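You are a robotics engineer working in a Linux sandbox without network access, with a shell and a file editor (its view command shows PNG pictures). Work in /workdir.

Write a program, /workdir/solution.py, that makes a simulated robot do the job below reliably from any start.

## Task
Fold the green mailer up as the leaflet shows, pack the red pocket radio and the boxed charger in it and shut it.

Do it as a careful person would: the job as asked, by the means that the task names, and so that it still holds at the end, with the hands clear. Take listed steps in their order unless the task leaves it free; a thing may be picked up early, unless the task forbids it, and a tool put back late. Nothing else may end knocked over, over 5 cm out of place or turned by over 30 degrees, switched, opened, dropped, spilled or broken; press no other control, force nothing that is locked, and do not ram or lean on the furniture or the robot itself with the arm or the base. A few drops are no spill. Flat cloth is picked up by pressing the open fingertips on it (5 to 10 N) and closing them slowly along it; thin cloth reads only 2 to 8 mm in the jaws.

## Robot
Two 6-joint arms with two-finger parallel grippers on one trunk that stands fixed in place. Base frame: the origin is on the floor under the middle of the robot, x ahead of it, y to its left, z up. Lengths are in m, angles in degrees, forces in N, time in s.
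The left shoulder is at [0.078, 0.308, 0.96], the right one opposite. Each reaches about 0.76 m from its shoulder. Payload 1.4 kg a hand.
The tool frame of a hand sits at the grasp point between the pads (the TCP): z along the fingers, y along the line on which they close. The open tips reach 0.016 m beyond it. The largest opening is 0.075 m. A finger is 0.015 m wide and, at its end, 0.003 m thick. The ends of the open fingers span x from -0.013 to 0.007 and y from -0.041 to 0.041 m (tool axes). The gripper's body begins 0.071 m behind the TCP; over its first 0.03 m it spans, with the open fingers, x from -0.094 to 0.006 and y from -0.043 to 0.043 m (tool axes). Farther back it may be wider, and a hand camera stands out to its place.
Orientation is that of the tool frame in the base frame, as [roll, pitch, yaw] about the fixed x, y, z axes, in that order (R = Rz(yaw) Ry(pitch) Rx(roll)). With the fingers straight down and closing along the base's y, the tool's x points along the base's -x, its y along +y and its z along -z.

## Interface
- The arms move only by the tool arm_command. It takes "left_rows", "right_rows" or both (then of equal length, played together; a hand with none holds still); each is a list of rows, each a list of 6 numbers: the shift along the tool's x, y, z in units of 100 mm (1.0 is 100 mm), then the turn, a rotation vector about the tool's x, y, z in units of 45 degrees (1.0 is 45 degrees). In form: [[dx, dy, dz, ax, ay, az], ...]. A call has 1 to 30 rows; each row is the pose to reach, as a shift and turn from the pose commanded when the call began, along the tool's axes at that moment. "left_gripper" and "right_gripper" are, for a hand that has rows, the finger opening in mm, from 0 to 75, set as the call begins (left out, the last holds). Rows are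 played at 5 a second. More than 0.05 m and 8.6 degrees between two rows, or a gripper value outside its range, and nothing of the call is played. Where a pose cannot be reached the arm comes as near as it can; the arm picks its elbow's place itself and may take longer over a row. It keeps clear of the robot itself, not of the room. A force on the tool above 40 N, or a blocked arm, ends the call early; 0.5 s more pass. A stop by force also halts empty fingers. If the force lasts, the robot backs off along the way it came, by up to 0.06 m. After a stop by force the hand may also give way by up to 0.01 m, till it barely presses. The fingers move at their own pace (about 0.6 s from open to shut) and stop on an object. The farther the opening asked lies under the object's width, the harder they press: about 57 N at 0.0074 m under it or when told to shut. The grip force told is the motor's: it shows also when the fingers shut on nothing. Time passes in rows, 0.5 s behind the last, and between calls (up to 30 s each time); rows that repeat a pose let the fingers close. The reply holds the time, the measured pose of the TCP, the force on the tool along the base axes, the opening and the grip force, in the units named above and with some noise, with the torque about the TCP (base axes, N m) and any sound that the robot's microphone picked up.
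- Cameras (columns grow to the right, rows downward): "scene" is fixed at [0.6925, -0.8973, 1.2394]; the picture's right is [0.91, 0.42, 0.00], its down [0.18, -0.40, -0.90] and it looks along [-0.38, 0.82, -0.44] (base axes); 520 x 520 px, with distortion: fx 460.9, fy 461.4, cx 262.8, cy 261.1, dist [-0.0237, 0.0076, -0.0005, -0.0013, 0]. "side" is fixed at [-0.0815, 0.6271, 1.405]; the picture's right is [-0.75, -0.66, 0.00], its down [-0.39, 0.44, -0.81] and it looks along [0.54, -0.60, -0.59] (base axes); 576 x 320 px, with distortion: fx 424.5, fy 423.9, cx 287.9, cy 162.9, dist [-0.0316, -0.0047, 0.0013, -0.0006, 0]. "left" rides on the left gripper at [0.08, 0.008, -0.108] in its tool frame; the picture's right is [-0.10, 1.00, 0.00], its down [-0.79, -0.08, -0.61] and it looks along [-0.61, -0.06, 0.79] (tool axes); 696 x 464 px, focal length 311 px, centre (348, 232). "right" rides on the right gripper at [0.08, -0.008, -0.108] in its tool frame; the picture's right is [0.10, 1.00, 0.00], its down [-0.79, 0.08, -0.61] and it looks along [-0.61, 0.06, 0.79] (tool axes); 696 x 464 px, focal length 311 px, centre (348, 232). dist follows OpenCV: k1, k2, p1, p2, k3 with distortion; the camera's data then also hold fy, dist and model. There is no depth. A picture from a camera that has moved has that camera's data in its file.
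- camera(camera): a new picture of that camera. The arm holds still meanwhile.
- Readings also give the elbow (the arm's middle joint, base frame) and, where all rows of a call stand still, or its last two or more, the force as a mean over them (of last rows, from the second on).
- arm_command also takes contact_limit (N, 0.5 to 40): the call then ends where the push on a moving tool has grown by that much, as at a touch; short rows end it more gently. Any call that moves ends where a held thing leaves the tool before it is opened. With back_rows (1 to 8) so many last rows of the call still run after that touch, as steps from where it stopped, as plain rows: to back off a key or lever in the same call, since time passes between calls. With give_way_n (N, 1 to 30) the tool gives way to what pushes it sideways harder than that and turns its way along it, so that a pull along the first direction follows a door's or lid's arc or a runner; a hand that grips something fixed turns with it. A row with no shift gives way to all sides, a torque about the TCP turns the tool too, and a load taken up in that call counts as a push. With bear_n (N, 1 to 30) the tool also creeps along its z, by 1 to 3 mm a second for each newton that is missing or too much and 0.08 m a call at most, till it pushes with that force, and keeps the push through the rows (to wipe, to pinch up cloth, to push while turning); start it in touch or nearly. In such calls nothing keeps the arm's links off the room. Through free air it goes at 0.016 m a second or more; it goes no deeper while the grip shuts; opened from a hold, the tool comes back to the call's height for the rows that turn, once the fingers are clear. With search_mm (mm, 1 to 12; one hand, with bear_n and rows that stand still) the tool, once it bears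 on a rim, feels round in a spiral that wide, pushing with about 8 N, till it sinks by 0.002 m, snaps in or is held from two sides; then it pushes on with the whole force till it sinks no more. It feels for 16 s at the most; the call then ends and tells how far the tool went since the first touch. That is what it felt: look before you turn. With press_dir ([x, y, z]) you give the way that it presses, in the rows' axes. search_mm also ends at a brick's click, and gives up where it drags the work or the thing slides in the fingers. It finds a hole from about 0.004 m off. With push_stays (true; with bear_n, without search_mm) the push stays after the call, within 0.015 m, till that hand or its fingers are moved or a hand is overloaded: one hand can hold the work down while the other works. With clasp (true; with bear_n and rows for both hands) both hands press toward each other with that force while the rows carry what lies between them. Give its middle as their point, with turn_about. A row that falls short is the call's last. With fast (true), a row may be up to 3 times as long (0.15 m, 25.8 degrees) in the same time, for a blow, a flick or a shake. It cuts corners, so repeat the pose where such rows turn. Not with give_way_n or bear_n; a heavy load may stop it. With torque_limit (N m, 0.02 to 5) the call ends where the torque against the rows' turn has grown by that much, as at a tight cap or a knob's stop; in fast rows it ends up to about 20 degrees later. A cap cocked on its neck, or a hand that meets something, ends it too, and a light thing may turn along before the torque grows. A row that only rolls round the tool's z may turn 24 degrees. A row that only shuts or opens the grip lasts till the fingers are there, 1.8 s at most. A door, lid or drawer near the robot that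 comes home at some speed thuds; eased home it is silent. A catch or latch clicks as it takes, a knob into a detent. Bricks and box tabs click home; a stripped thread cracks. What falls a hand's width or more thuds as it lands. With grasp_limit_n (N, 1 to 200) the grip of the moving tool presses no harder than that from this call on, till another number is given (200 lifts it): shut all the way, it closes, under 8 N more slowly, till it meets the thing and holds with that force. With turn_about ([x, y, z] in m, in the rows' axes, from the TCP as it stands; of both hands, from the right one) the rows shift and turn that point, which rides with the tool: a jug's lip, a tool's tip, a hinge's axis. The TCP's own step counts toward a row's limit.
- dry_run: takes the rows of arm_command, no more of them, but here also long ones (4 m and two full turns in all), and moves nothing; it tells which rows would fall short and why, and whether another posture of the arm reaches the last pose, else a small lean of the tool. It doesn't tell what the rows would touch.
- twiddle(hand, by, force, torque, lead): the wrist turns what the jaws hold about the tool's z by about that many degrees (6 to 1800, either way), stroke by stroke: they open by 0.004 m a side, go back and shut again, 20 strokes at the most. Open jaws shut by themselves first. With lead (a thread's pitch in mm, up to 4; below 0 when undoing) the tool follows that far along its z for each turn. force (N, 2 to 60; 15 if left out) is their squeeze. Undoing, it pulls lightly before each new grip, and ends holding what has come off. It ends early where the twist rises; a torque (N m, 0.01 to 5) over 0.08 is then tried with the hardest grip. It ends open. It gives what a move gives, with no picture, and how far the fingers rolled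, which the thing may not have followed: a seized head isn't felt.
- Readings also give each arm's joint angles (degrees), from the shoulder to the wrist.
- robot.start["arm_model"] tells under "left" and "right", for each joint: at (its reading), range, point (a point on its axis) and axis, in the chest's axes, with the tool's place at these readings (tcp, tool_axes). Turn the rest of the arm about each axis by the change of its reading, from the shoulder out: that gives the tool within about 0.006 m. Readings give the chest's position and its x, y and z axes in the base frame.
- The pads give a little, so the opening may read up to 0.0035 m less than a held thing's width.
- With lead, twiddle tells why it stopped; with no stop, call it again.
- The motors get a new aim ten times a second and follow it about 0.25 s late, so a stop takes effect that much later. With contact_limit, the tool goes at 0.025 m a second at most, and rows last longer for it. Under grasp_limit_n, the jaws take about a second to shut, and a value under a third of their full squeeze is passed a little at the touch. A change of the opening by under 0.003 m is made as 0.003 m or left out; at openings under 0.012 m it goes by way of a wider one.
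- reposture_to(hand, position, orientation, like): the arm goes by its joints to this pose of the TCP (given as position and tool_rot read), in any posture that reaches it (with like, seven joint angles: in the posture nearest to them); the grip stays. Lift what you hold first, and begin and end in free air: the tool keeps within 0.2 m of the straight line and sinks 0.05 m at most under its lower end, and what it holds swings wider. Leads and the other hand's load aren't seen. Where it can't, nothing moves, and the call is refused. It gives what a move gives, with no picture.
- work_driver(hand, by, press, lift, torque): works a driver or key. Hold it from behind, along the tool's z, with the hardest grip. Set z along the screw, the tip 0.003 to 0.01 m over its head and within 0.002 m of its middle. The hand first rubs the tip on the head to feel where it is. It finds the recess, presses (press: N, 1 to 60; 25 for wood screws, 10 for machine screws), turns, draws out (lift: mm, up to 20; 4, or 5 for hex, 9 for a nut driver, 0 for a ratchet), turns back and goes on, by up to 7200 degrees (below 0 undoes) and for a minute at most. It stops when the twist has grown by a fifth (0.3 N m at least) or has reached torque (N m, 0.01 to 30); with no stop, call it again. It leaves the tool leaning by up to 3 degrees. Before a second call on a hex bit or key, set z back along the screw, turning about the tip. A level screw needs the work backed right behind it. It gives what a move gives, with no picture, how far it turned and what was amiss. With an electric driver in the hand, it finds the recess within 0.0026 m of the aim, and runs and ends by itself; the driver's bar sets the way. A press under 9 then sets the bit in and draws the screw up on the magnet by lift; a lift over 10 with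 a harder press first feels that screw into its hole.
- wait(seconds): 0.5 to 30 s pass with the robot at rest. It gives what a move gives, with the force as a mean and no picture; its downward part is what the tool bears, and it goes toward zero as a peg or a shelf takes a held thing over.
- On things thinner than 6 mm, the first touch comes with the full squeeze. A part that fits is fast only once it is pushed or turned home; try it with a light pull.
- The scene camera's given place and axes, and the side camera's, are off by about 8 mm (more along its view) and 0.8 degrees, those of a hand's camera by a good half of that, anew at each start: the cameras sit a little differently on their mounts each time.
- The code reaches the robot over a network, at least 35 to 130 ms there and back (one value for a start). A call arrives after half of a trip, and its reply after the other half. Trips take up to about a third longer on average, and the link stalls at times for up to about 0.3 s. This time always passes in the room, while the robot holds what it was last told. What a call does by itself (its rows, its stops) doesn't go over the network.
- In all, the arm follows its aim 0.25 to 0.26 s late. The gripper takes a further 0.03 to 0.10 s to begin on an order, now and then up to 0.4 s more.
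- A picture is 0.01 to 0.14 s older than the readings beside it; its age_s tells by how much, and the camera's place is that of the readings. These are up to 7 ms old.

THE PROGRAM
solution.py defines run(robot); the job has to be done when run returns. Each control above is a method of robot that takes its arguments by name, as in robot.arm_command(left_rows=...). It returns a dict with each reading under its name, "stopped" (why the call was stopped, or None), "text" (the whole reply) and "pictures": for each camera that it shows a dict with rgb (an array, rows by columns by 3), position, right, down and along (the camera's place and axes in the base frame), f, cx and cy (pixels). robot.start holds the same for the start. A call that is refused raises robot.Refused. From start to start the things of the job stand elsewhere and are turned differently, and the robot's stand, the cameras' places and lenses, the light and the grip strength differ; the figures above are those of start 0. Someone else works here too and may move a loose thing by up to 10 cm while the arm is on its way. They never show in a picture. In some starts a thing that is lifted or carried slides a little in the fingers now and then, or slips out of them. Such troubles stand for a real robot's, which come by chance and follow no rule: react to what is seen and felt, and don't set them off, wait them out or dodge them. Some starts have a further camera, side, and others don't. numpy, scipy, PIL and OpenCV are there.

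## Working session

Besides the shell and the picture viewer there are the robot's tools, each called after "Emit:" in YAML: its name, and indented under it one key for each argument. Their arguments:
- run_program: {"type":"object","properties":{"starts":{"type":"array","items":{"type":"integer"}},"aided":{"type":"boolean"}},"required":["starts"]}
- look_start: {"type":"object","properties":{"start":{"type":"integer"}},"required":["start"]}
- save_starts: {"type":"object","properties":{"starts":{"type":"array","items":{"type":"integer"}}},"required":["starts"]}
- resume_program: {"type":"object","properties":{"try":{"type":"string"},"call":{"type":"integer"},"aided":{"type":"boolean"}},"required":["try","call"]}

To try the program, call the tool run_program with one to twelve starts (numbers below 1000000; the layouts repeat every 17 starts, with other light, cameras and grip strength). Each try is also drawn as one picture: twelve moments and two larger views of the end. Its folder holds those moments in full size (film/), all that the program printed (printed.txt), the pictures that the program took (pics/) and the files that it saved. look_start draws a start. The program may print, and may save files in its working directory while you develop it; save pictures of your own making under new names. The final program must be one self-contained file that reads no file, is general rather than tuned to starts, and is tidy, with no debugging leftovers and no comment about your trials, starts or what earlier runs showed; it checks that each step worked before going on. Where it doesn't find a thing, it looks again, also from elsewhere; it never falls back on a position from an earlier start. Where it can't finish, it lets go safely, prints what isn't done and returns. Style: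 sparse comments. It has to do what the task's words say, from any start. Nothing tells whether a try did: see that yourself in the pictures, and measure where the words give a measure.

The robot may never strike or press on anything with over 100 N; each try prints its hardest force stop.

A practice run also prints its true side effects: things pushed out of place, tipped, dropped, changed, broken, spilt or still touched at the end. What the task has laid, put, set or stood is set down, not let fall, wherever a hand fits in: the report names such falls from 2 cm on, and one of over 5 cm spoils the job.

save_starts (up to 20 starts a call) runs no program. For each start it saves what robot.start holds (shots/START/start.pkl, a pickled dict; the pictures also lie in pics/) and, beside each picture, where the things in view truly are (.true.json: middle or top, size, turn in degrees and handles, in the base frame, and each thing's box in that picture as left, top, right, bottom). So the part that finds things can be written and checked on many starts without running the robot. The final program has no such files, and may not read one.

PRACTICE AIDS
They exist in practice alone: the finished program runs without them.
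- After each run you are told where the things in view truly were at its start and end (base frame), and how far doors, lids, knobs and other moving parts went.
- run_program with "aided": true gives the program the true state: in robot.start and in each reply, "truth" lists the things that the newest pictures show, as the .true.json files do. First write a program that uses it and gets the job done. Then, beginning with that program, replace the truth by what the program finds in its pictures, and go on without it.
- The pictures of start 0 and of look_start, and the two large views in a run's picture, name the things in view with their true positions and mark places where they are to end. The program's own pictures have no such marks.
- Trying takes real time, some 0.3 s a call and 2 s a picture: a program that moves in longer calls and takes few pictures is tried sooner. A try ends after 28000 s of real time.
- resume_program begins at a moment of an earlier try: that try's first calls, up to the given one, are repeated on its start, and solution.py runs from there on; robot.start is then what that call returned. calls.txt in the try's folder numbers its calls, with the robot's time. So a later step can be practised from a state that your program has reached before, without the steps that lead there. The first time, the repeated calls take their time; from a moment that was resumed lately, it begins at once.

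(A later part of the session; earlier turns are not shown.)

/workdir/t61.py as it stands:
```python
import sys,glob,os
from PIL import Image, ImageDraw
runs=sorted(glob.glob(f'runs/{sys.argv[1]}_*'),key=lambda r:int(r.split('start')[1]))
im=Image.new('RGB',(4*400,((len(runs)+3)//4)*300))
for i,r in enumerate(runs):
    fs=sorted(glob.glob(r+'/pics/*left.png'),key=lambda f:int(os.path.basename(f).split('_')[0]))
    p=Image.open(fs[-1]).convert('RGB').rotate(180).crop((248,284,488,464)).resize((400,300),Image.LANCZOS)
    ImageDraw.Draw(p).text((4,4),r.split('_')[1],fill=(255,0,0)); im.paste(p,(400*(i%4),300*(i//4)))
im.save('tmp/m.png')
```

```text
truly, parts that move: green mailer left front ear turns from 90 (shut) to 0 (open) degrees: -0 at the start, -27.9 to 172 on the way, 89.4 at the end; green mailer front wall turns from 90 (shut) to 0 (open) degrees: 0 at the start, 0 to 146.9 on the way, 89.1 at the end; green mailer left outer wall turns from 90 (shut) to 0 (open) degrees: -0 at the start, -0 to 90.4 on the way, 89.5 at the end; green mailer left wall top turns from 90 (shut) to 0 (open) degrees: -0 at the start, -0 to 108.4 on the way, 94.8 at the end; green mailer left inner wall turns from 90 (shut) to 0 (open) degrees: -0 at the start, -1.1 to 108.9 on the way, 84.4 at the end; green mailer right front ear turns from 90 (shut) to 0 (open) degrees: -0 at the start, -27.9 to 170.2 on the way, 89.4 at the end; green mailer left back ear turns from 90 (shut) to 0 (open) degrees: 0 at the start, -26.6 to 152.7 on the way, 89.5 at the end; green mailer back wall turns from 90 (shut) to 0 (open) degrees: -0 at the start, -0 to 148.8 on the way, 91.3 at the end

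start 2011: the program ran to its end; ended at 1096 s after 574 calls; force stops 0; side effects: none; picture: runs/092_start2011/film.png
truly, at the start (base frame, m): green mailer middle [0.385, -0.174, 0.741], turned -128.0 degrees; red pocket radio middle [0.474, -0.438, 0.749], turned 69.0 degrees; green mailer inside top [0.388, -0.177, 0.743], turned -128.0 degrees; boxed charger middle [0.427, 0.116, 0.748], turned 74.0 degrees; green mailer right inner wall middle [0.27, -0.321, 0.741], turned to 0.0 degrees (shut 90.0, open 0.0); green mailer right wall top middle [0.29, -0.296, 0.741], turned to -0.0 degrees (shut 90.0, open 0.0); green mailer right back ear middle [0.378, -0.311, 0.741], turned to 0.0 degrees (shut 90.0, open 0.0); green mailer right lid wing middle [0.447, -0.354, 0.741], turned to 0.0 degrees (shut 90.0, open 0.0); green mailer right outer wall middle [0.31, -0.271, 0.741], turned to -0.0 degrees (shut 90.0, open 0.0); leaflet middle [0.671, 0.242, 0.873], turned -89.0 degrees; green mailer right front ear middle [0.254, -0.214, 0.741], turned to -0.0 degrees (shut 90.0, open 0.0)
truly, at the end (base frame, m): green mailer middle [0.37, -0.03, 0.741], turned -93.0 degrees; red pocket radio middle [0.377, -0.022, 0.752], turned -94.0 degrees; green mailer inside top [0.374, -0.03, 0.743], turned -93.0 degrees; boxed charger middle [0.378, -0.045, 0.769], turned 85.0 degrees; green mailer right wall top middle [0.365, -0.12, 0.799], turned to 94.8 degrees (shut 90.0, open 0.0); green mailer right front ear middle [0.335, -0.118, 0.769], turned to 89.4 degrees (shut 90.0, open 0.0); green mailer right outer wall middle [0.365, -0.124, 0.771], turned to 89.5 degrees (shut 90.0, open 0.0); green mailer right inner wall middle [0.365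, -0.116, 0.771], turned to 84.4 degrees (shut 90.0, open 0.0); green mailer right lid wing middle [0.366, -0.111, 0.776], turned to 92.8 degrees (shut 90.0, open 0.0); green mailer right back ear middle [0.393, -0.122, 0.769], turned to 89.5 degrees (shut 90.0, open 0.0); green mailer left wall top middle [0.376, 0.06, 0.799], turned to 94.3 degrees (shut 90.0, open 0.0); green mailer left front ear middle [0.346, 0.061, 0.769], turned to 89.4 degrees (shut 90.0, open 0.0); green mailer left outer wall middle [0.376, 0.063, 0.771], turned to 89.5 degrees (shut 90.0, open 0.0); green mailer left inner wall middle [0.376, 0.056, 0.771], turned to 84.9 degrees (shut 90.0, open 0.0); green mailer left lid wing middle [0.376, 0.051, 0.776], turned to 91.2 degrees (shut 90.0, open 0.0); green mailer lid middle [0.371, -0.03, 0.797], turned to 91.3 degrees (shut 90.0, open 0.0)
truly, parts that move: green mailer right inner wall turns from 90 (shut) to 0 (open) degrees: 0 at the start, -1.6 to 107.3 on the way, 84.4 at the end; green mailer right wall top turns from 90 (shut) to 0 (open) degrees: -0 at the start, -0 to 111.3 on the way, 94.8 at the end; green mailer right back ear turns from 90 (shut) to 0 (open) degrees: 0 at the start, -25.4 to 159.1 on the way, 89.5 at the end; green mailer right lid wing turns from 90 (shut) to 0 (open) degrees: 0 at the start, -1 to 172 on the way, 92.8 at the end; green mailer right outer wall turns from 90 (shut) to 0 (open) degrees: -0 at the start, -0 to 90.4 on the way, 89.5 at the end; green mailer right front ear turns from 90 (shut) to 0 (open) degrees: -0 at the start, -23.7 to 171.6 on the way, 89.4 at the end; green mailer back wall turns from 90 (shut) to 0 (open) degrees: -0 at the start, -0 to 148.3 on the way, 91.3 at the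 end; green mailer lid turns from 90 (shut) to 0 (open) degrees: -0 at the start, -2.4 to 91.3 on the way, 91.3 at the end
The charger did not stay in the fingers.

start 3027: the program ran to its end; ended at 1115 s after 584 calls; force stops 0; side effects: none; picture: runs/092_start3027/film.png
truly, at the start (base frame, m): green mailer middle [0.384, 0.005, 0.741], turned -78.0 degrees; red pocket radio middle [0.618, -0.226, 0.749], turned -123.0 degrees; green mailer inside top [0.388, 0.006, 0.743], turned -78.0 degrees; boxed charger middle [0.407, 0.428, 0.748], turned 91.0 degrees; green mailer right inner wall middle [0.422, -0.177, 0.741], turned to -0.0 degrees (shut 90.0, open 0.0); green mailer right wall top middle [0.416, -0.147, 0.741], turned to -0.0 degrees (shut 90.0, open 0.0); green mailer left inner wall middle [0.346, 0.187, 0.741], turned to -0.0 degrees (shut 90.0, open 0.0); green mailer right front ear middle [0.33, -0.121, 0.741], turned to -0.0 degrees (shut 90.0, open 0.0); leaflet middle [0.698, 0.377, 0.873], turned -99.0 degrees; green mailer right outer wall middle [0.409, -0.115, 0.741], turned to -0.0 degrees (shut 90.0, open 0.0)
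truly, at the end (base frame, m): green mailer middle [0.351, -0.033, 0.741], turned -89.0 degrees; red pocket radio middle [0.358, -0.025, 0.752], turned -88.0 degrees; green mailer inside top [0.355, -0.033, 0.743], turned -89.0 degrees; boxed charger middle [0.359, -0.045, 0.769], turned -88.0 degrees; green mailer right wall top middle [0.352, -0.123, 0.799], turned to 94.8 degrees (shut 90.0, open 0.0); green mailer right outer wall middle [0.352, -0.126, 0.771], turned to 89.5 degrees (shut 90.0, open 0.0); green mailer right inner wall middle [0.352, -0.119, 0.771], turned to 84.4 degrees (shut 90.0, open 0.0); green mailer right lid wing middle [0.353, -0.114, 0.776], turned to 92.5 degrees (shut 90.0, open 0.0); green mailer left wall top middle [0.35, 0.058, 0.799], turned to 94.3 degrees (shut 90.0, open 0.0); green mailer left front ear middle [0.321, 0.057, 0.769], turned to 89.4 degrees (shut 90.0, open 0.0); green mailer left outer wall middle [0.35, 0.061, 0.771], turned to 89.5 degrees (shut 90.0, open 0.0); green mailer left inner wall middle [0.35, 0.054, 0.771], turned to 85.0 degrees (shut 90.0, open 0.0); green mailer left lid wing middle [0.351, 0.048, 0.776], turned to 94.9 degrees (shut 90.0, open 0.0); green mailer left back ear middle [0.379, 0.058, 0.769], turned to 89.5 degrees (shut 90.0, open 0.0); green mailer lid middle [0.352, -0.033, 0.797], turned to 91.3 degrees (shut 90.0, open 0.0); green mailer front wall middle [0.299, -0.033, 0.77], turned to 89.1 degrees (shut 90.0, open 0.0)
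truly, parts that move: green mailer right inner wall turns from 90 (shut) to 0 (open) degrees: -0 at the start, -0.7 to 109.3 on the way, 84.4 at the end; green mailer right wall top turns from 90 (shut) to 0 (open) degrees: -0 at the start, -0.3 to 103.6 on the way, 94.8 at the end; green mailer left inner wall turns from 90 (shut) to 0 (open) degrees: -0 at the start, -1.8 to 109.3 on the way, 85 at the end; green mailer right front ear turns from 90 (shut) to 0 (open) degrees: -0 at the start, -26 to 169.2 on the way, 89.4 at the end; green mailer right outer wall turns from 90 (shut) to 0 (open) degrees: -0 at the start, -0.2 to 90.4 on the way, 89.5 at the end; green mailer left wall top turns from 90 (shut) to 0 (open) degrees: -0 at the start, -0.3 to 95.2 on the way, 94.3 at the end; green mailer left outer wall turns from 90 (shut) to 0 (open) degrees: -0 at the start, -0 to 90.4 on the way, 89.5 at the end; green mailer left front ear turns from 90 (shut) to 0 (open) degrees: -0 at the start, -26 to 171.6 on the way, 89.4 at the end
Not yet: the creases of the front and back walls do not bend.

start 4040: the program ran to its end; ended at 1075 s after 575 calls; force stops 1, the hardest at 40 N; side effects: none; picture: runs/092_start4040/film.png
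truly, at the start (base frame, m): green mailer middle [0.42, -0.029, 0.741], turned -69.0 degrees; red pocket radio middle [0.452, -0.303, 0.749], turned 5.0 degrees; green mailer inside top [0.424, -0.028, 0.743], turned -69.0 degrees; boxed charger middle [0.393, 0.233, 0.748], turned -154.0 degrees; green mailer left inner wall middle [0.352, 0.144, 0.741], turned to -0.0 degrees (shut 90.0, open 0.0); green mailer left wall top middle [0.364, 0.115, 0.741], turned to -0.0 degrees (shut 90.0, open 0.0); green mailer left front ear middle [0.306, 0.047, 0.741], turned to -0.0 degrees (shut 90.0, open 0.0); green mailer left outer wall middle [0.376, 0.085, 0.741], turned to -0.0 degrees (shut 90.0, open 0.0); green mailer left back ear middle [0.453, 0.105, 0.741], turned to 0.0 degrees (shut 90.0, open 0.0); green mailer front wall middle [0.346, -0.058, 0.741], turned to 0.0 degrees (shut 90.0, open 0.0); green mailer back wall middle [0.496, 0.001, 0.741], turned to -0.0 degrees (shut 90.0, open 0.0); green mailer left lid wing middle [0.531, 0.125, 0.741], turned to 0.0 degrees (shut 90.0, open 0.0); green mailer lid middle [0.569, 0.029, 0.741], turned to -0.0 degrees (shut 90.0, open 0.0); green mailer right front ear middle [0.388, -0.163, 0.741], turned to -0.0 degrees (shut 90.0, open 0.0); green mailer right outer wall middle [0.465, -0.143, 0.741], turned to -0.0 degrees (shut 90.0, open 0.0); green mailer right back ear middle [0.535, -0.105, 0.741], turned to 0.0 degrees (shut 90.0, open 0.0)
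truly, at the end (base frame, m): green mailer middle [0.367, -0.03, 0.741], turned -91.0 degrees; red pocket radio middle [0.375, -0.022, 0.752], turned 89.0 degrees; green mailer inside top [0.371, -0.03, 0.743], turned -91.0 degrees; boxed charger middle [0.376, -0.043, 0.769], turned 90.0 degrees; green mailer right wall top middle [0.366, -0.12, 0.799], turned to 94.8 degrees (shut 90.0, open 0.0); green mailer right front ear middle [0.337, -0.12, 0.769], turned to 89.4 degrees (shut 90.0, open 0.0); green mailer right outer wall middle [0.366, -0.123, 0.771], turned to 89.5 degrees (shut 90.0, open 0.0); green mailer right inner wall middle [0.366, -0.116, 0.771], turned to 84.5 degrees (shut 90.0, open 0.0); green mailer right lid wing middle [0.367, -0.112, 0.776], turned to 88.9 degrees (shut 90.0, open 0.0); green mailer right back ear middle [0.394, -0.12, 0.769], turned to 89.5 degrees (shut 90.0, open 0.0); leaflet middle [0.66, 0.367, 0.873], turned -82.0 degrees; green mailer left wall top middle [0.368, 0.06, 0.799], turned to 94.8 degrees (shut 90.0, open 0.0); green mailer left front ear middle [0.339, 0.061, 0.769], turned to 89.4 degrees (shut 90.0, open 0.0); green mailer left outer wall middle [0.368, 0.064, 0.771], turned to 89.6 degrees (shut 90.0, open 0.0); green mailer left inner wall middle [0.368, 0.057, 0.771], turned to 84.5 degrees (shut 90.0, open 0.0); green mailer left lid wing middle [0.369, 0.051, 0.776], turned to 94.0 degrees (shut 90.0, open 0.0)
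truly, parts that move: green mailer left inner wall turns from 90 (shut) to 0 (open) degrees: -0 at the start, -1.1 to 109.1 on the way, 84.5 at the end; green mailer left wall top turns from 90 (shut) to 0 (open) degrees: -0 at the start, -0 to 99.2 on the way, 94.8 at the end; green mailer left front ear turns from 90 (shut) to 0 (open) degrees: -0 at the start, -27.9 to 171.9 on the way, 89.4 at the end; green mailer left outer wall turns from 90 (shut) to 0 (open) degrees: -0 at the start, -0 to 90.4 on the way, 89.6 at the end; green mailer left back ear turns from 90 (shut) to 0 (open) degrees: 0 at the start, -22.8 to 155.8 on the way, 89.5 at the end; green mailer front wall turns from 90 (shut) to 0 (open) degrees: 0 at the start, 0 to 146.9 on the way, 89.1 at the end; green mailer back wall turns from 90 (shut) to 0 (open) degrees: -0 at the start, -0 to 147.4 on the way, 91.3 at the end; green mailer left lid wing turns from 90 (shut) to 0 (open) degrees: 0 at the start, -1 to 172 on the way, 94 at the end
Backing off: stopped in row 3 (left hand): the force on the tool passed its limit at 40 N (the readings are from after the stop); the commanded pose is now the measured one
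Not yet: the left side wall does not bend.

start 5056: the program ran to its end; ended at 1217 s after 606 calls; force stops 0; side effects: none; picture: runs/092_start5056/film.png
truly, at the start (base frame, m): green mailer middle [0.309, -0.064, 0.741], turned 143.0 degrees; red pocket radio middle [0.282, -0.352, 0.749], turned -169.0 degrees; green mailer inside top [0.307, -0.067, 0.743], turned 143.0 degrees; boxed charger middle [0.287, 0.228, 0.748], turned 105.0 degrees; green mailer right front ear middle [0.267, 0.067, 0.741], turned to -0.0 degrees (shut 90.0, open 0.0); green mailer front wall middle [0.357, 0.001, 0.741], turned to 0.0 degrees (shut 90.0, open 0.0); green mailer right outer wall middle [0.211, 0.01, 0.741], turned to -0.0 degrees (shut 90.0, open 0.0); green mailer right wall top middle [0.185, 0.029, 0.741], turned to -0.0 degrees (shut 90.0, open 0.0); green mailer right inner wall middle [0.16, 0.048, 0.741], turned to -0.0 degrees (shut 90.0, open 0.0); green mailer back wall middle [0.261, -0.128, 0.741], turned to -0.0 degrees (shut 90.0, open 0.0); green mailer left back ear middle [0.352, -0.194, 0.741], turned to 0.0 degrees (shut 90.0, open 0.0); green mailer lid middle [0.214, -0.192, 0.741], turned to -0.0 degrees (shut 90.0, open 0.0); green mailer left lid wing middle [0.296, -0.253, 0.741], turned to 0.0 degrees (shut 90.0, open 0.0); green mailer left front ear middle [0.447, -0.068, 0.741], turned to -0.0 degrees (shut 90.0, open 0.0); green mailer left outer wall middle [0.408, -0.137, 0.741], turned to -0.0 degrees (shut 90.0, open 0.0); green mailer right back ear middle [0.172, -0.06, 0.741], turned to 0.0 degrees (shut 90.0, open 0.0)
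truly, at the end (base frame, m): green mailer middle [0.373, -0.03, 0.741], turned -89.0 degrees; red pocket radio middle [0.381, -0.023, 0.752], turned -89.0 degrees; green mailer inside top [0.377, -0.03, 0.743], turned -89.0 degrees; boxed charger middle [0.382, -0.043, 0.769], turned 91.0 degrees; leaflet middle [0.524, 0.322, 0.873], turned -80.0 degrees; green mailer right wall top middle [0.374, -0.12, 0.799], turned to 94.8 degrees (shut 90.0, open 0.0); green mailer right front ear middle [0.344, -0.12, 0.769], turned to 89.4 degrees (shut 90.0, open 0.0); green mailer right outer wall middle [0.374, -0.123, 0.771], turned to 89.6 degrees (shut 90.0, open 0.0); green mailer right inner wall middle [0.374, -0.116, 0.771], turned to 84.5 degrees (shut 90.0, open 0.0); green mailer right lid wing middle [0.375, -0.111, 0.776], turned to 92.2 degrees (shut 90.0, open 0.0); green mailer right back ear middle [0.402, -0.12, 0.769], turned to 89.5 degrees (shut 90.0, open 0.0); green mailer left wall top middle [0.372, 0.06, 0.799], turned to 94.0 degrees (shut 90.0, open 0.0); green mailer left front ear middle [0.342, 0.06, 0.769], turned to 89.4 degrees (shut 90.0, open 0.0); green mailer left outer wall middle [0.372, 0.064, 0.771], turned to 89.5 degrees (shut 90.0, open 0.0); green mailer left inner wall middle [0.372, 0.057, 0.771], turned to 85.3 degrees (shut 90.0, open 0.0); green mailer left lid wing middle [0.373, 0.052, 0.776], turned to 91.6 degrees (shut 90.0, open 0.0)
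truly, parts that move: green mailer right front ear turns from 90 (shut) to 0 (open) degrees: -0 at the start, -24.3 to 170.9 on the way, 89.4 at the end; green mailer front wall turns from 90 (shut) to 0 (open) degrees: 0 at the start, -1.2 to 145.5 on the way, 89.1 at the end; green mailer right outer wall turns from 90 (shut) to 0 (open) degrees: -0 at the start, -0 to 90.4 on the way, 89.6 at the end; green mailer right wall top turns from 90 (shut) to 0 (open) degrees: -0 at the start, -3.1 to 99.4 on the way, 94.8 at the end; green mailer right inner wall turns from 90 (shut) to 0 (open) degrees: -0 at the start, -1.5 to 108.6 on the way, 84.5 at the end; green mailer back wall turns from 90 (shut) to 0 (open) degrees: -0 at the start, -0 to 147.5 on the way, 91.3 at the end; green mailer left back ear turns from 90 (shut) to 0 (open) degrees: 0 at the start, -23.1 to 155 on the way, 89.5 at the end; green mailer lid turns from 90 (shut) to 0 (open) degrees: -0 at the start, -3.7 to 91.3 on the way, 91.3 at the end
The radio did not stay in the fingers.
Backing off: stopped in row 6 (left hand): the arm was blocked; the commanded pose is now the measured one
Not yet: the front wall does not stay up.

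start 6069: the program ran to its end; ended at 1081 s after 589 calls; force stops 0; side effects: none; picture: runs/092_start6069/film.png
truly, at the start (base frame, m): green mailer middle [0.472, -0.104, 0.741], turned -95.0 degrees; red pocket radio middle [0.548, -0.313, 0.749], turned 49.0 degrees; green mailer inside top [0.476, -0.105, 0.743], turned -95.0 degrees; boxed charger middle [0.362, 0.16, 0.748], turned -160.0 degrees; leaflet middle [0.622, 0.309, 0.873], turned -86.0 degrees; green mailer right inner wall middle [0.457, -0.29, 0.741], turned to -0.0 degrees (shut 90.0, open 0.0); green mailer right wall top middle [0.459, -0.259, 0.741], turned to -0.0 degrees (shut 90.0, open 0.0); green mailer right front ear middle [0.384, -0.21, 0.741], turned to -0.0 degrees (shut 90.0, open 0.0)
truly, at the end (base frame, m): green mailer middle [0.36, -0.038, 0.741], turned -91.0 degrees; red pocket radio middle [0.366, -0.032, 0.752], turned 91.0 degrees; green mailer inside top [0.364, -0.038, 0.743], turned -91.0 degrees; boxed charger middle [0.365, -0.048, 0.769], turned 90.0 degrees; green mailer right wall top middle [0.358, -0.128, 0.799], turned to 94.8 degrees (shut 90.0, open 0.0); green mailer right front ear middle [0.329, -0.128, 0.769], turned to 89.4 degrees (shut 90.0, open 0.0); green mailer right outer wall middle [0.358, -0.131, 0.771], turned to 89.5 degrees (shut 90.0, open 0.0); green mailer right inner wall middle [0.358, -0.124, 0.771], turned to 84.5 degrees (shut 90.0, open 0.0); green mailer right lid wing middle [0.359, -0.119, 0.776], turned to 92.0 degrees (shut 90.0, open 0.0); green mailer right back ear middle [0.387, -0.128, 0.769], turned to 89.5 degrees (shut 90.0, open 0.0); leaflet middle [0.622, 0.309, 0.873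], turned -86.0 degrees; green mailer left wall top middle [0.361, 0.052, 0.799], turned to 94.4 degrees (shut 90.0, open 0.0); green mailer left front ear middle [0.331, 0.053, 0.769], turned to 89.4 degrees (shut 90.0, open 0.0); green mailer left outer wall middle [0.361, 0.056, 0.771], turned to 89.5 degrees (shut 90.0, open 0.0); green mailer left inner wall middle [0.361, 0.048, 0.771], turned to 84.9 degrees (shut 90.0, open 0.0); green mailer left lid wing middle [0.362, 0.044, 0.776], turned to 88.9 degrees (shut 90.0, open 0.0)
truly, parts that move: green mailer right inner wall turns from 90 (shut) to 0 (open) degrees: -0 at the start, -1.6 to 109.3 on the way, 84.5 at the end; green mailer right wall top turns from 90 (shut) to 0 (open) degrees: -0 at the start, -0 to 99.4 on the way, 94.8 at the end; green mailer right front ear turns from 90 (shut) to 0 (open) degrees: -0 at the start, -22.6 to 171.9 on the way, 89.4 at the end; green mailer right outer wall turns from 90 (shut) to 0 (open) degrees: -0 at the start, -0 to 90.4 on the way, 89.5 at the end; green mailer right back ear turns from 90 (shut) to 0 (open) degrees: 0 at the start, -26.8 to 155 on the way, 89.5 at the end; green mailer front wall turns from 90 (shut) to 0 (open) degrees: 0 at the start, 0 to 144.8 on the way, 89.1 at the end; green mailer left inner wall turns from 90 (shut) to 0 (open) degrees: -0 at the start, -1.6 to 109.4 on the way, 84.9 at the end; green mailer right lid wing turns from 90 (shut) to 0 (open) degrees: 0 at the start, -0.2 to 172 on the way, 92 at the end
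The radio did not stay in the fingers.

start 7084: the program ran to its end; ended at 1006 s after 533 calls; force stops 0; side effects: none; picture: runs/092_start7084/film.png
truly, at the start (base frame, m): green mailer middle [0.495, -0.19, 0.741], turned 123.0 degrees; red pocket radio middle [0.411, -0.461, 0.749], turned 128.0 degrees; green mailer inside top [0.491, -0.192, 0.743], turned 123.0 degrees; boxed charger middle [0.497, 0.114, 0.748], turned -28.0 degrees; green mailer tuck flap middle [0.298, -0.318, 0.741], turned to -0.0 degrees (shut 90.0, open 0.0); green mailer lid middle [0.361, -0.277, 0.741], turned to -0.0 degrees (shut 90.0, open 0.0); green mailer left lid wing middle [0.417, -0.363, 0.741], turned to 0.0 degrees (shut 90.0, open 0.0); green mailer back wall middle [0.427, -0.234, 0.741], turned to -0.0 degrees (shut 90.0, open 0.0); green mailer right lid wing middle [0.304, -0.19, 0.741], turned to 0.0 degrees (shut 90.0, open 0.0); green mailer left back ear middle [0.49, -0.327, 0.741], turned to 0.0 degrees (shut 90.0, open 0.0); green mailer right back ear middle [0.367, -0.139, 0.741], turned to 0.0 degrees (shut 90.0, open 0.0); green mailer left outer wall middle [0.561, -0.292, 0.741], turned to -0.0 degrees (shut 90.0, open 0.0); green mailer right outer wall middle [0.428, -0.087, 0.741], turned to -0.0 degrees (shut 90.0, open 0.0); green mailer left wall top middle [0.579, -0.319, 0.741], turned to -0.0 degrees (shut 90.0, open 0.0); green mailer right wall top middle [0.41, -0.06, 0.741], turned to -0.0 degrees (shut 90.0, open 0.0); green mailer left inner wall middle [0.596, -0.346, 0.741], turned to -0.0 degrees (shut 90.0, open 0.0)
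truly, at the end (base frame, m): green mailer middle [0.356, -0.031, 0.741], turned -87.0 degrees; red pocket radio middle [0.362, -0.02, 0.752], turned -88.0 degrees; green mailer inside top [0.36, -0.031, 0.743], turned -87.0 degrees; boxed charger middle [0.362, -0.039, 0.769], turned -88.0 degrees; green mailer right wall top middle [0.36, -0.121, 0.799], turned to 94.8 degrees (shut 90.0, open 0.0); green mailer right front ear middle [0.331, -0.123, 0.769], turned to 89.4 degrees (shut 90.0, open 0.0); green mailer right outer wall middle [0.36, -0.125, 0.771], turned to 89.5 degrees (shut 90.0, open 0.0); green mailer right inner wall middle [0.36, -0.118, 0.771], turned to 84.4 degrees (shut 90.0, open 0.0); green mailer right lid wing middle [0.361, -0.113, 0.776], turned to 91.9 degrees (shut 90.0, open 0.0); green mailer right back ear middle [0.389, -0.12, 0.769], turned to 89.5 degrees (shut 90.0, open 0.0); green mailer left wall top middle [0.352, 0.059, 0.799], turned to 94.6 degrees (shut 90.0, open 0.0); green mailer left front ear middle [0.322, 0.057, 0.769], turned to 89.4 degrees (shut 90.0, open 0.0); green mailer left outer wall middle [0.352, 0.062, 0.771], turned to 89.5 degrees (shut 90.0, open 0.0); green mailer left inner wall middle [0.352, 0.055, 0.771], turned to 84.7 degrees (shut 90.0, open 0.0); green mailer left lid wing middle [0.353, 0.051, 0.776], turned to 89.8 degrees (shut 90.0, open 0.0); green mailer left back ear middle [0.38, 0.06, 0.769], turned to 89.5 degrees (shut 90.0, open 0.0)
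truly, parts that move: green mailer tuck flap turns from 90 (shut) to 0 (open) degrees: -0 at the start, -1.3 to 127.6 on the way, 88.2 at the end; green mailer lid turns from 90 (shut) to 0 (open) degrees: -0 at the start, -2.8 to 91.3 on the way, 91.3 at the end; green mailer left lid wing turns from 90 (shut) to 0 (open) degrees: 0 at the start, 0 to 171.1 on the way, 89.8 at the end; green mailer back wall turns from 90 (shut) to 0 (open) degrees: -0 at the start, -0 to 147.9 on the way, 91.3 at the end; green mailer right lid wing turns from 90 (shut) to 0 (open) degrees: 0 at the start, -0.1 to 172 on the way, 91.9 at the end; green mailer left back ear turns from 90 (shut) to 0 (open) degrees: 0 at the start, -24.1 to 155.5 on the way, 89.5 at the end; green mailer right back ear turns from 90 (shut) to 0 (open) degrees: 0 at the start, -24.1 to 155.8 on the way, 89.5 at the end; green mailer left outer wall turns from 90 (shut) to 0 (open) degrees: -0 at the start, -0 to 90.4 on the way, 89.5 at the end
```

```bash
cd /workdir && cmp solution.py final_092.py && echo same && python3 t61.py 092 && ls -la tmp/m.png && ls | head -100
```

```text
same
-rw-r--r-- 1 agent agent 1609992 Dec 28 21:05 tmp/m.png
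__pycache__
build.sh
chk.sh
dev.sh
dry.py
dup.py
final.sh
final_091.py
final_092.py
lay.py
lib.py
mont.py
old
opt.py
pics
pics.py
reh.py
reh2.py
runs
shots
solution.py
src
src_080
src_081
src_087
src_088
src_090
src_092
start0
t1.py
t10.py
t11.py
t12.py
t13.py
t14.py
t15.py
t16.py
t17.py
t18.py
t19.py
t2.py
t20.py
t21.py
t22.py
t23.py
t24.py
t25.py
t26.py
t27.py
t28.py
t29.py
t3.py
t30.py
t31.py
t4.py
t40.py
t41.py
t42.py
t43.py
t44.py
t45.py
t46.py
t47.py
t48.py
t49.py
t5.py
t50.py
t51.py
t52.py
t53.py
t54.py
t55.py
t56.py
t57.py
t58.py
t59.py
t6.py
t60.py
t61.py
t62.py
t63.py
t64.py
t65.py
t66.py
t7.py
t8.py
t9.py
tmp
```

View /workdir/tmp/m.png

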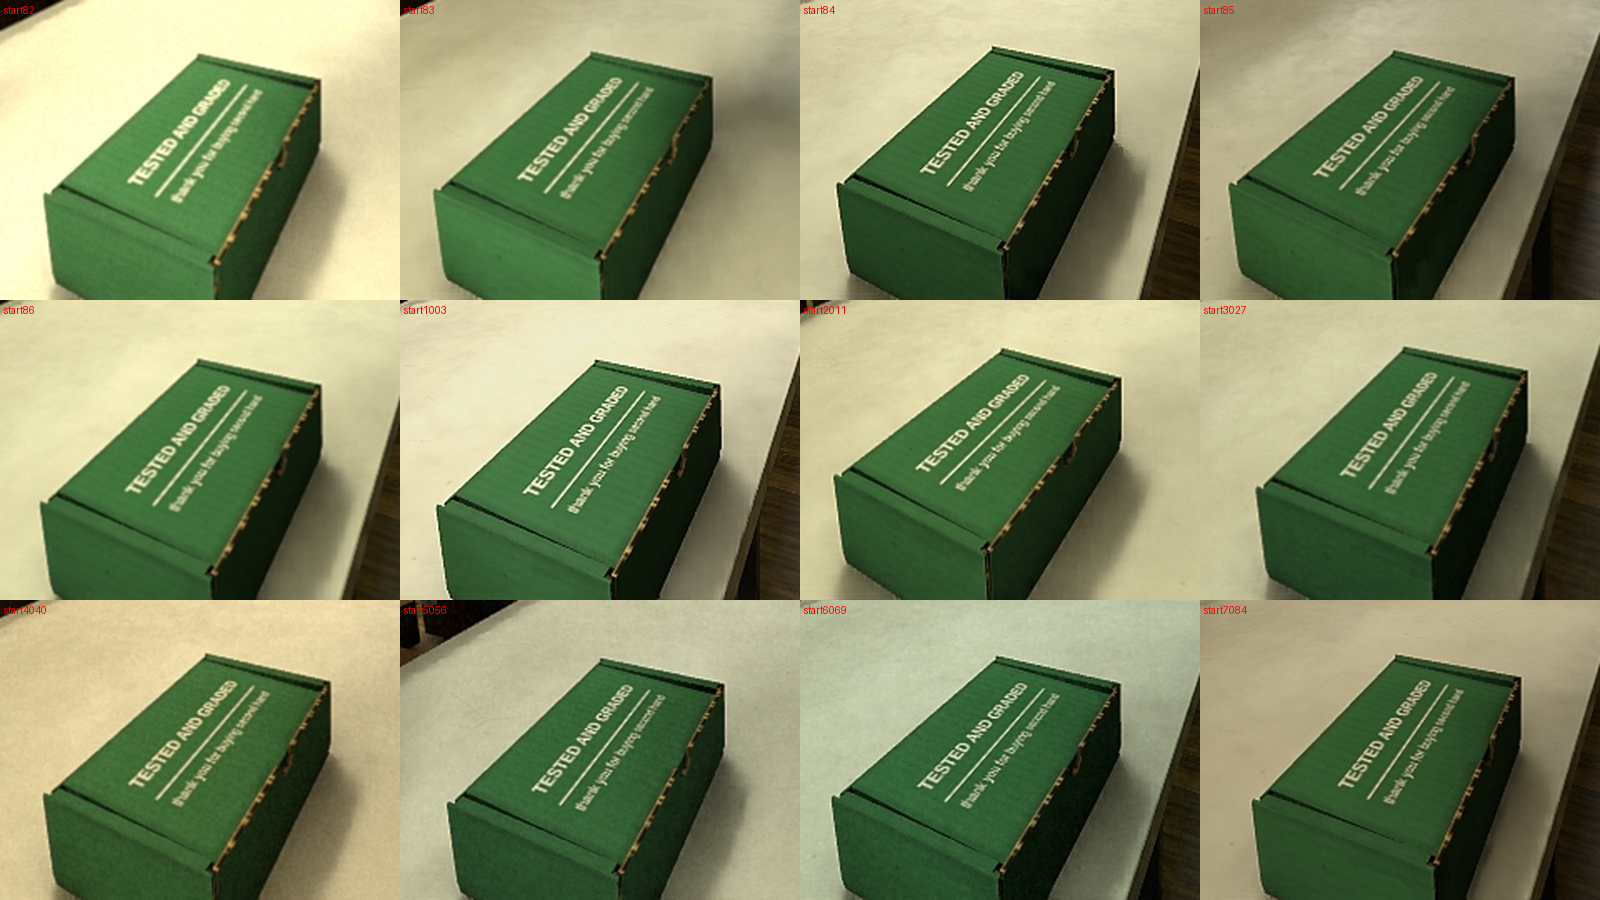

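```bash
cd /workdir && cat t61.py; ls runs | tail -30
```

```text
import sys,glob,os
from PIL import Image, ImageDraw
runs=sorted(glob.glob(f'runs/{sys.argv[1]}_*'),key=lambda r:int(r.split('start')[1]))
im=Image.new('RGB',(4*400,((len(runs)+3)//4)*300))
for i,r in enumerate(runs):
    fs=sorted(glob.glob(r+'/pics/*left.png'),key=lambda f:int(os.path.basename(f).split('_')[0]))
    p=Image.open(fs[-1]).convert('RGB').rotate(180).crop((248,284,488,464)).resize((400,300),Image.LANCZOS)
    ImageDraw.Draw(p).text((4,4),r.split('_')[1],fill=(255,0,0)); im.paste(p,(400*(i%4),300*(i//4)))
im.save('tmp/m.png')
088_start63
088_start64
088_start66
088_start69
089_start64
090_start54
091_start70
091_start71
091_start72
091_start73
091_start74
091_start75
091_start76
091_start77
091_start78
091_start79
091_start80
091_start81
092_start1003
092_start2011
092_start3027
092_start4040
092_start5056
092_start6069
092_start7084
092_start82
092_start83
092_start84
092_start85
092_start86
```

```bash
cd /workdir && for r in runs/092_*; do echo "== $r"; cat $r/printed.txt | cut -c1-200 | head -20; done; ls runs/092_start82; python3 -m py_compile solution.py && echo compiled; grep -nE "open\(|np\.load|pickle|truth|imwrite|\.save\(" solution.py | head
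```

```text
== runs/092_start1003
== runs/092_start2011
The charger did not stay in the fingers.
== runs/092_start3027
Not yet: the creases of the front and back walls do not bend.
== runs/092_start4040
Backing off: stopped in row 3 (left hand): the force on the tool passed its limit at 40 N (the readings are from after the stop); the commanded pose is now the measured one
Not yet: the left side wall does not bend.
== runs/092_start5056
The radio did not stay in the fingers.
Backing off: stopped in row 6 (left hand): the arm was blocked; the commanded pose is now the measured one
Not yet: the front wall does not stay up.
== runs/092_start6069
The radio did not stay in the fingers.
== runs/092_start7084
== runs/092_start82
== runs/092_start83
The radio did not stay in the fingers.
== runs/092_start84
== runs/092_start85
Not yet: the creases of the front and back walls do not bend.
== runs/092_start86
calls.txt
film
film.png
pics
printed.txt
solution.py
compiled
```

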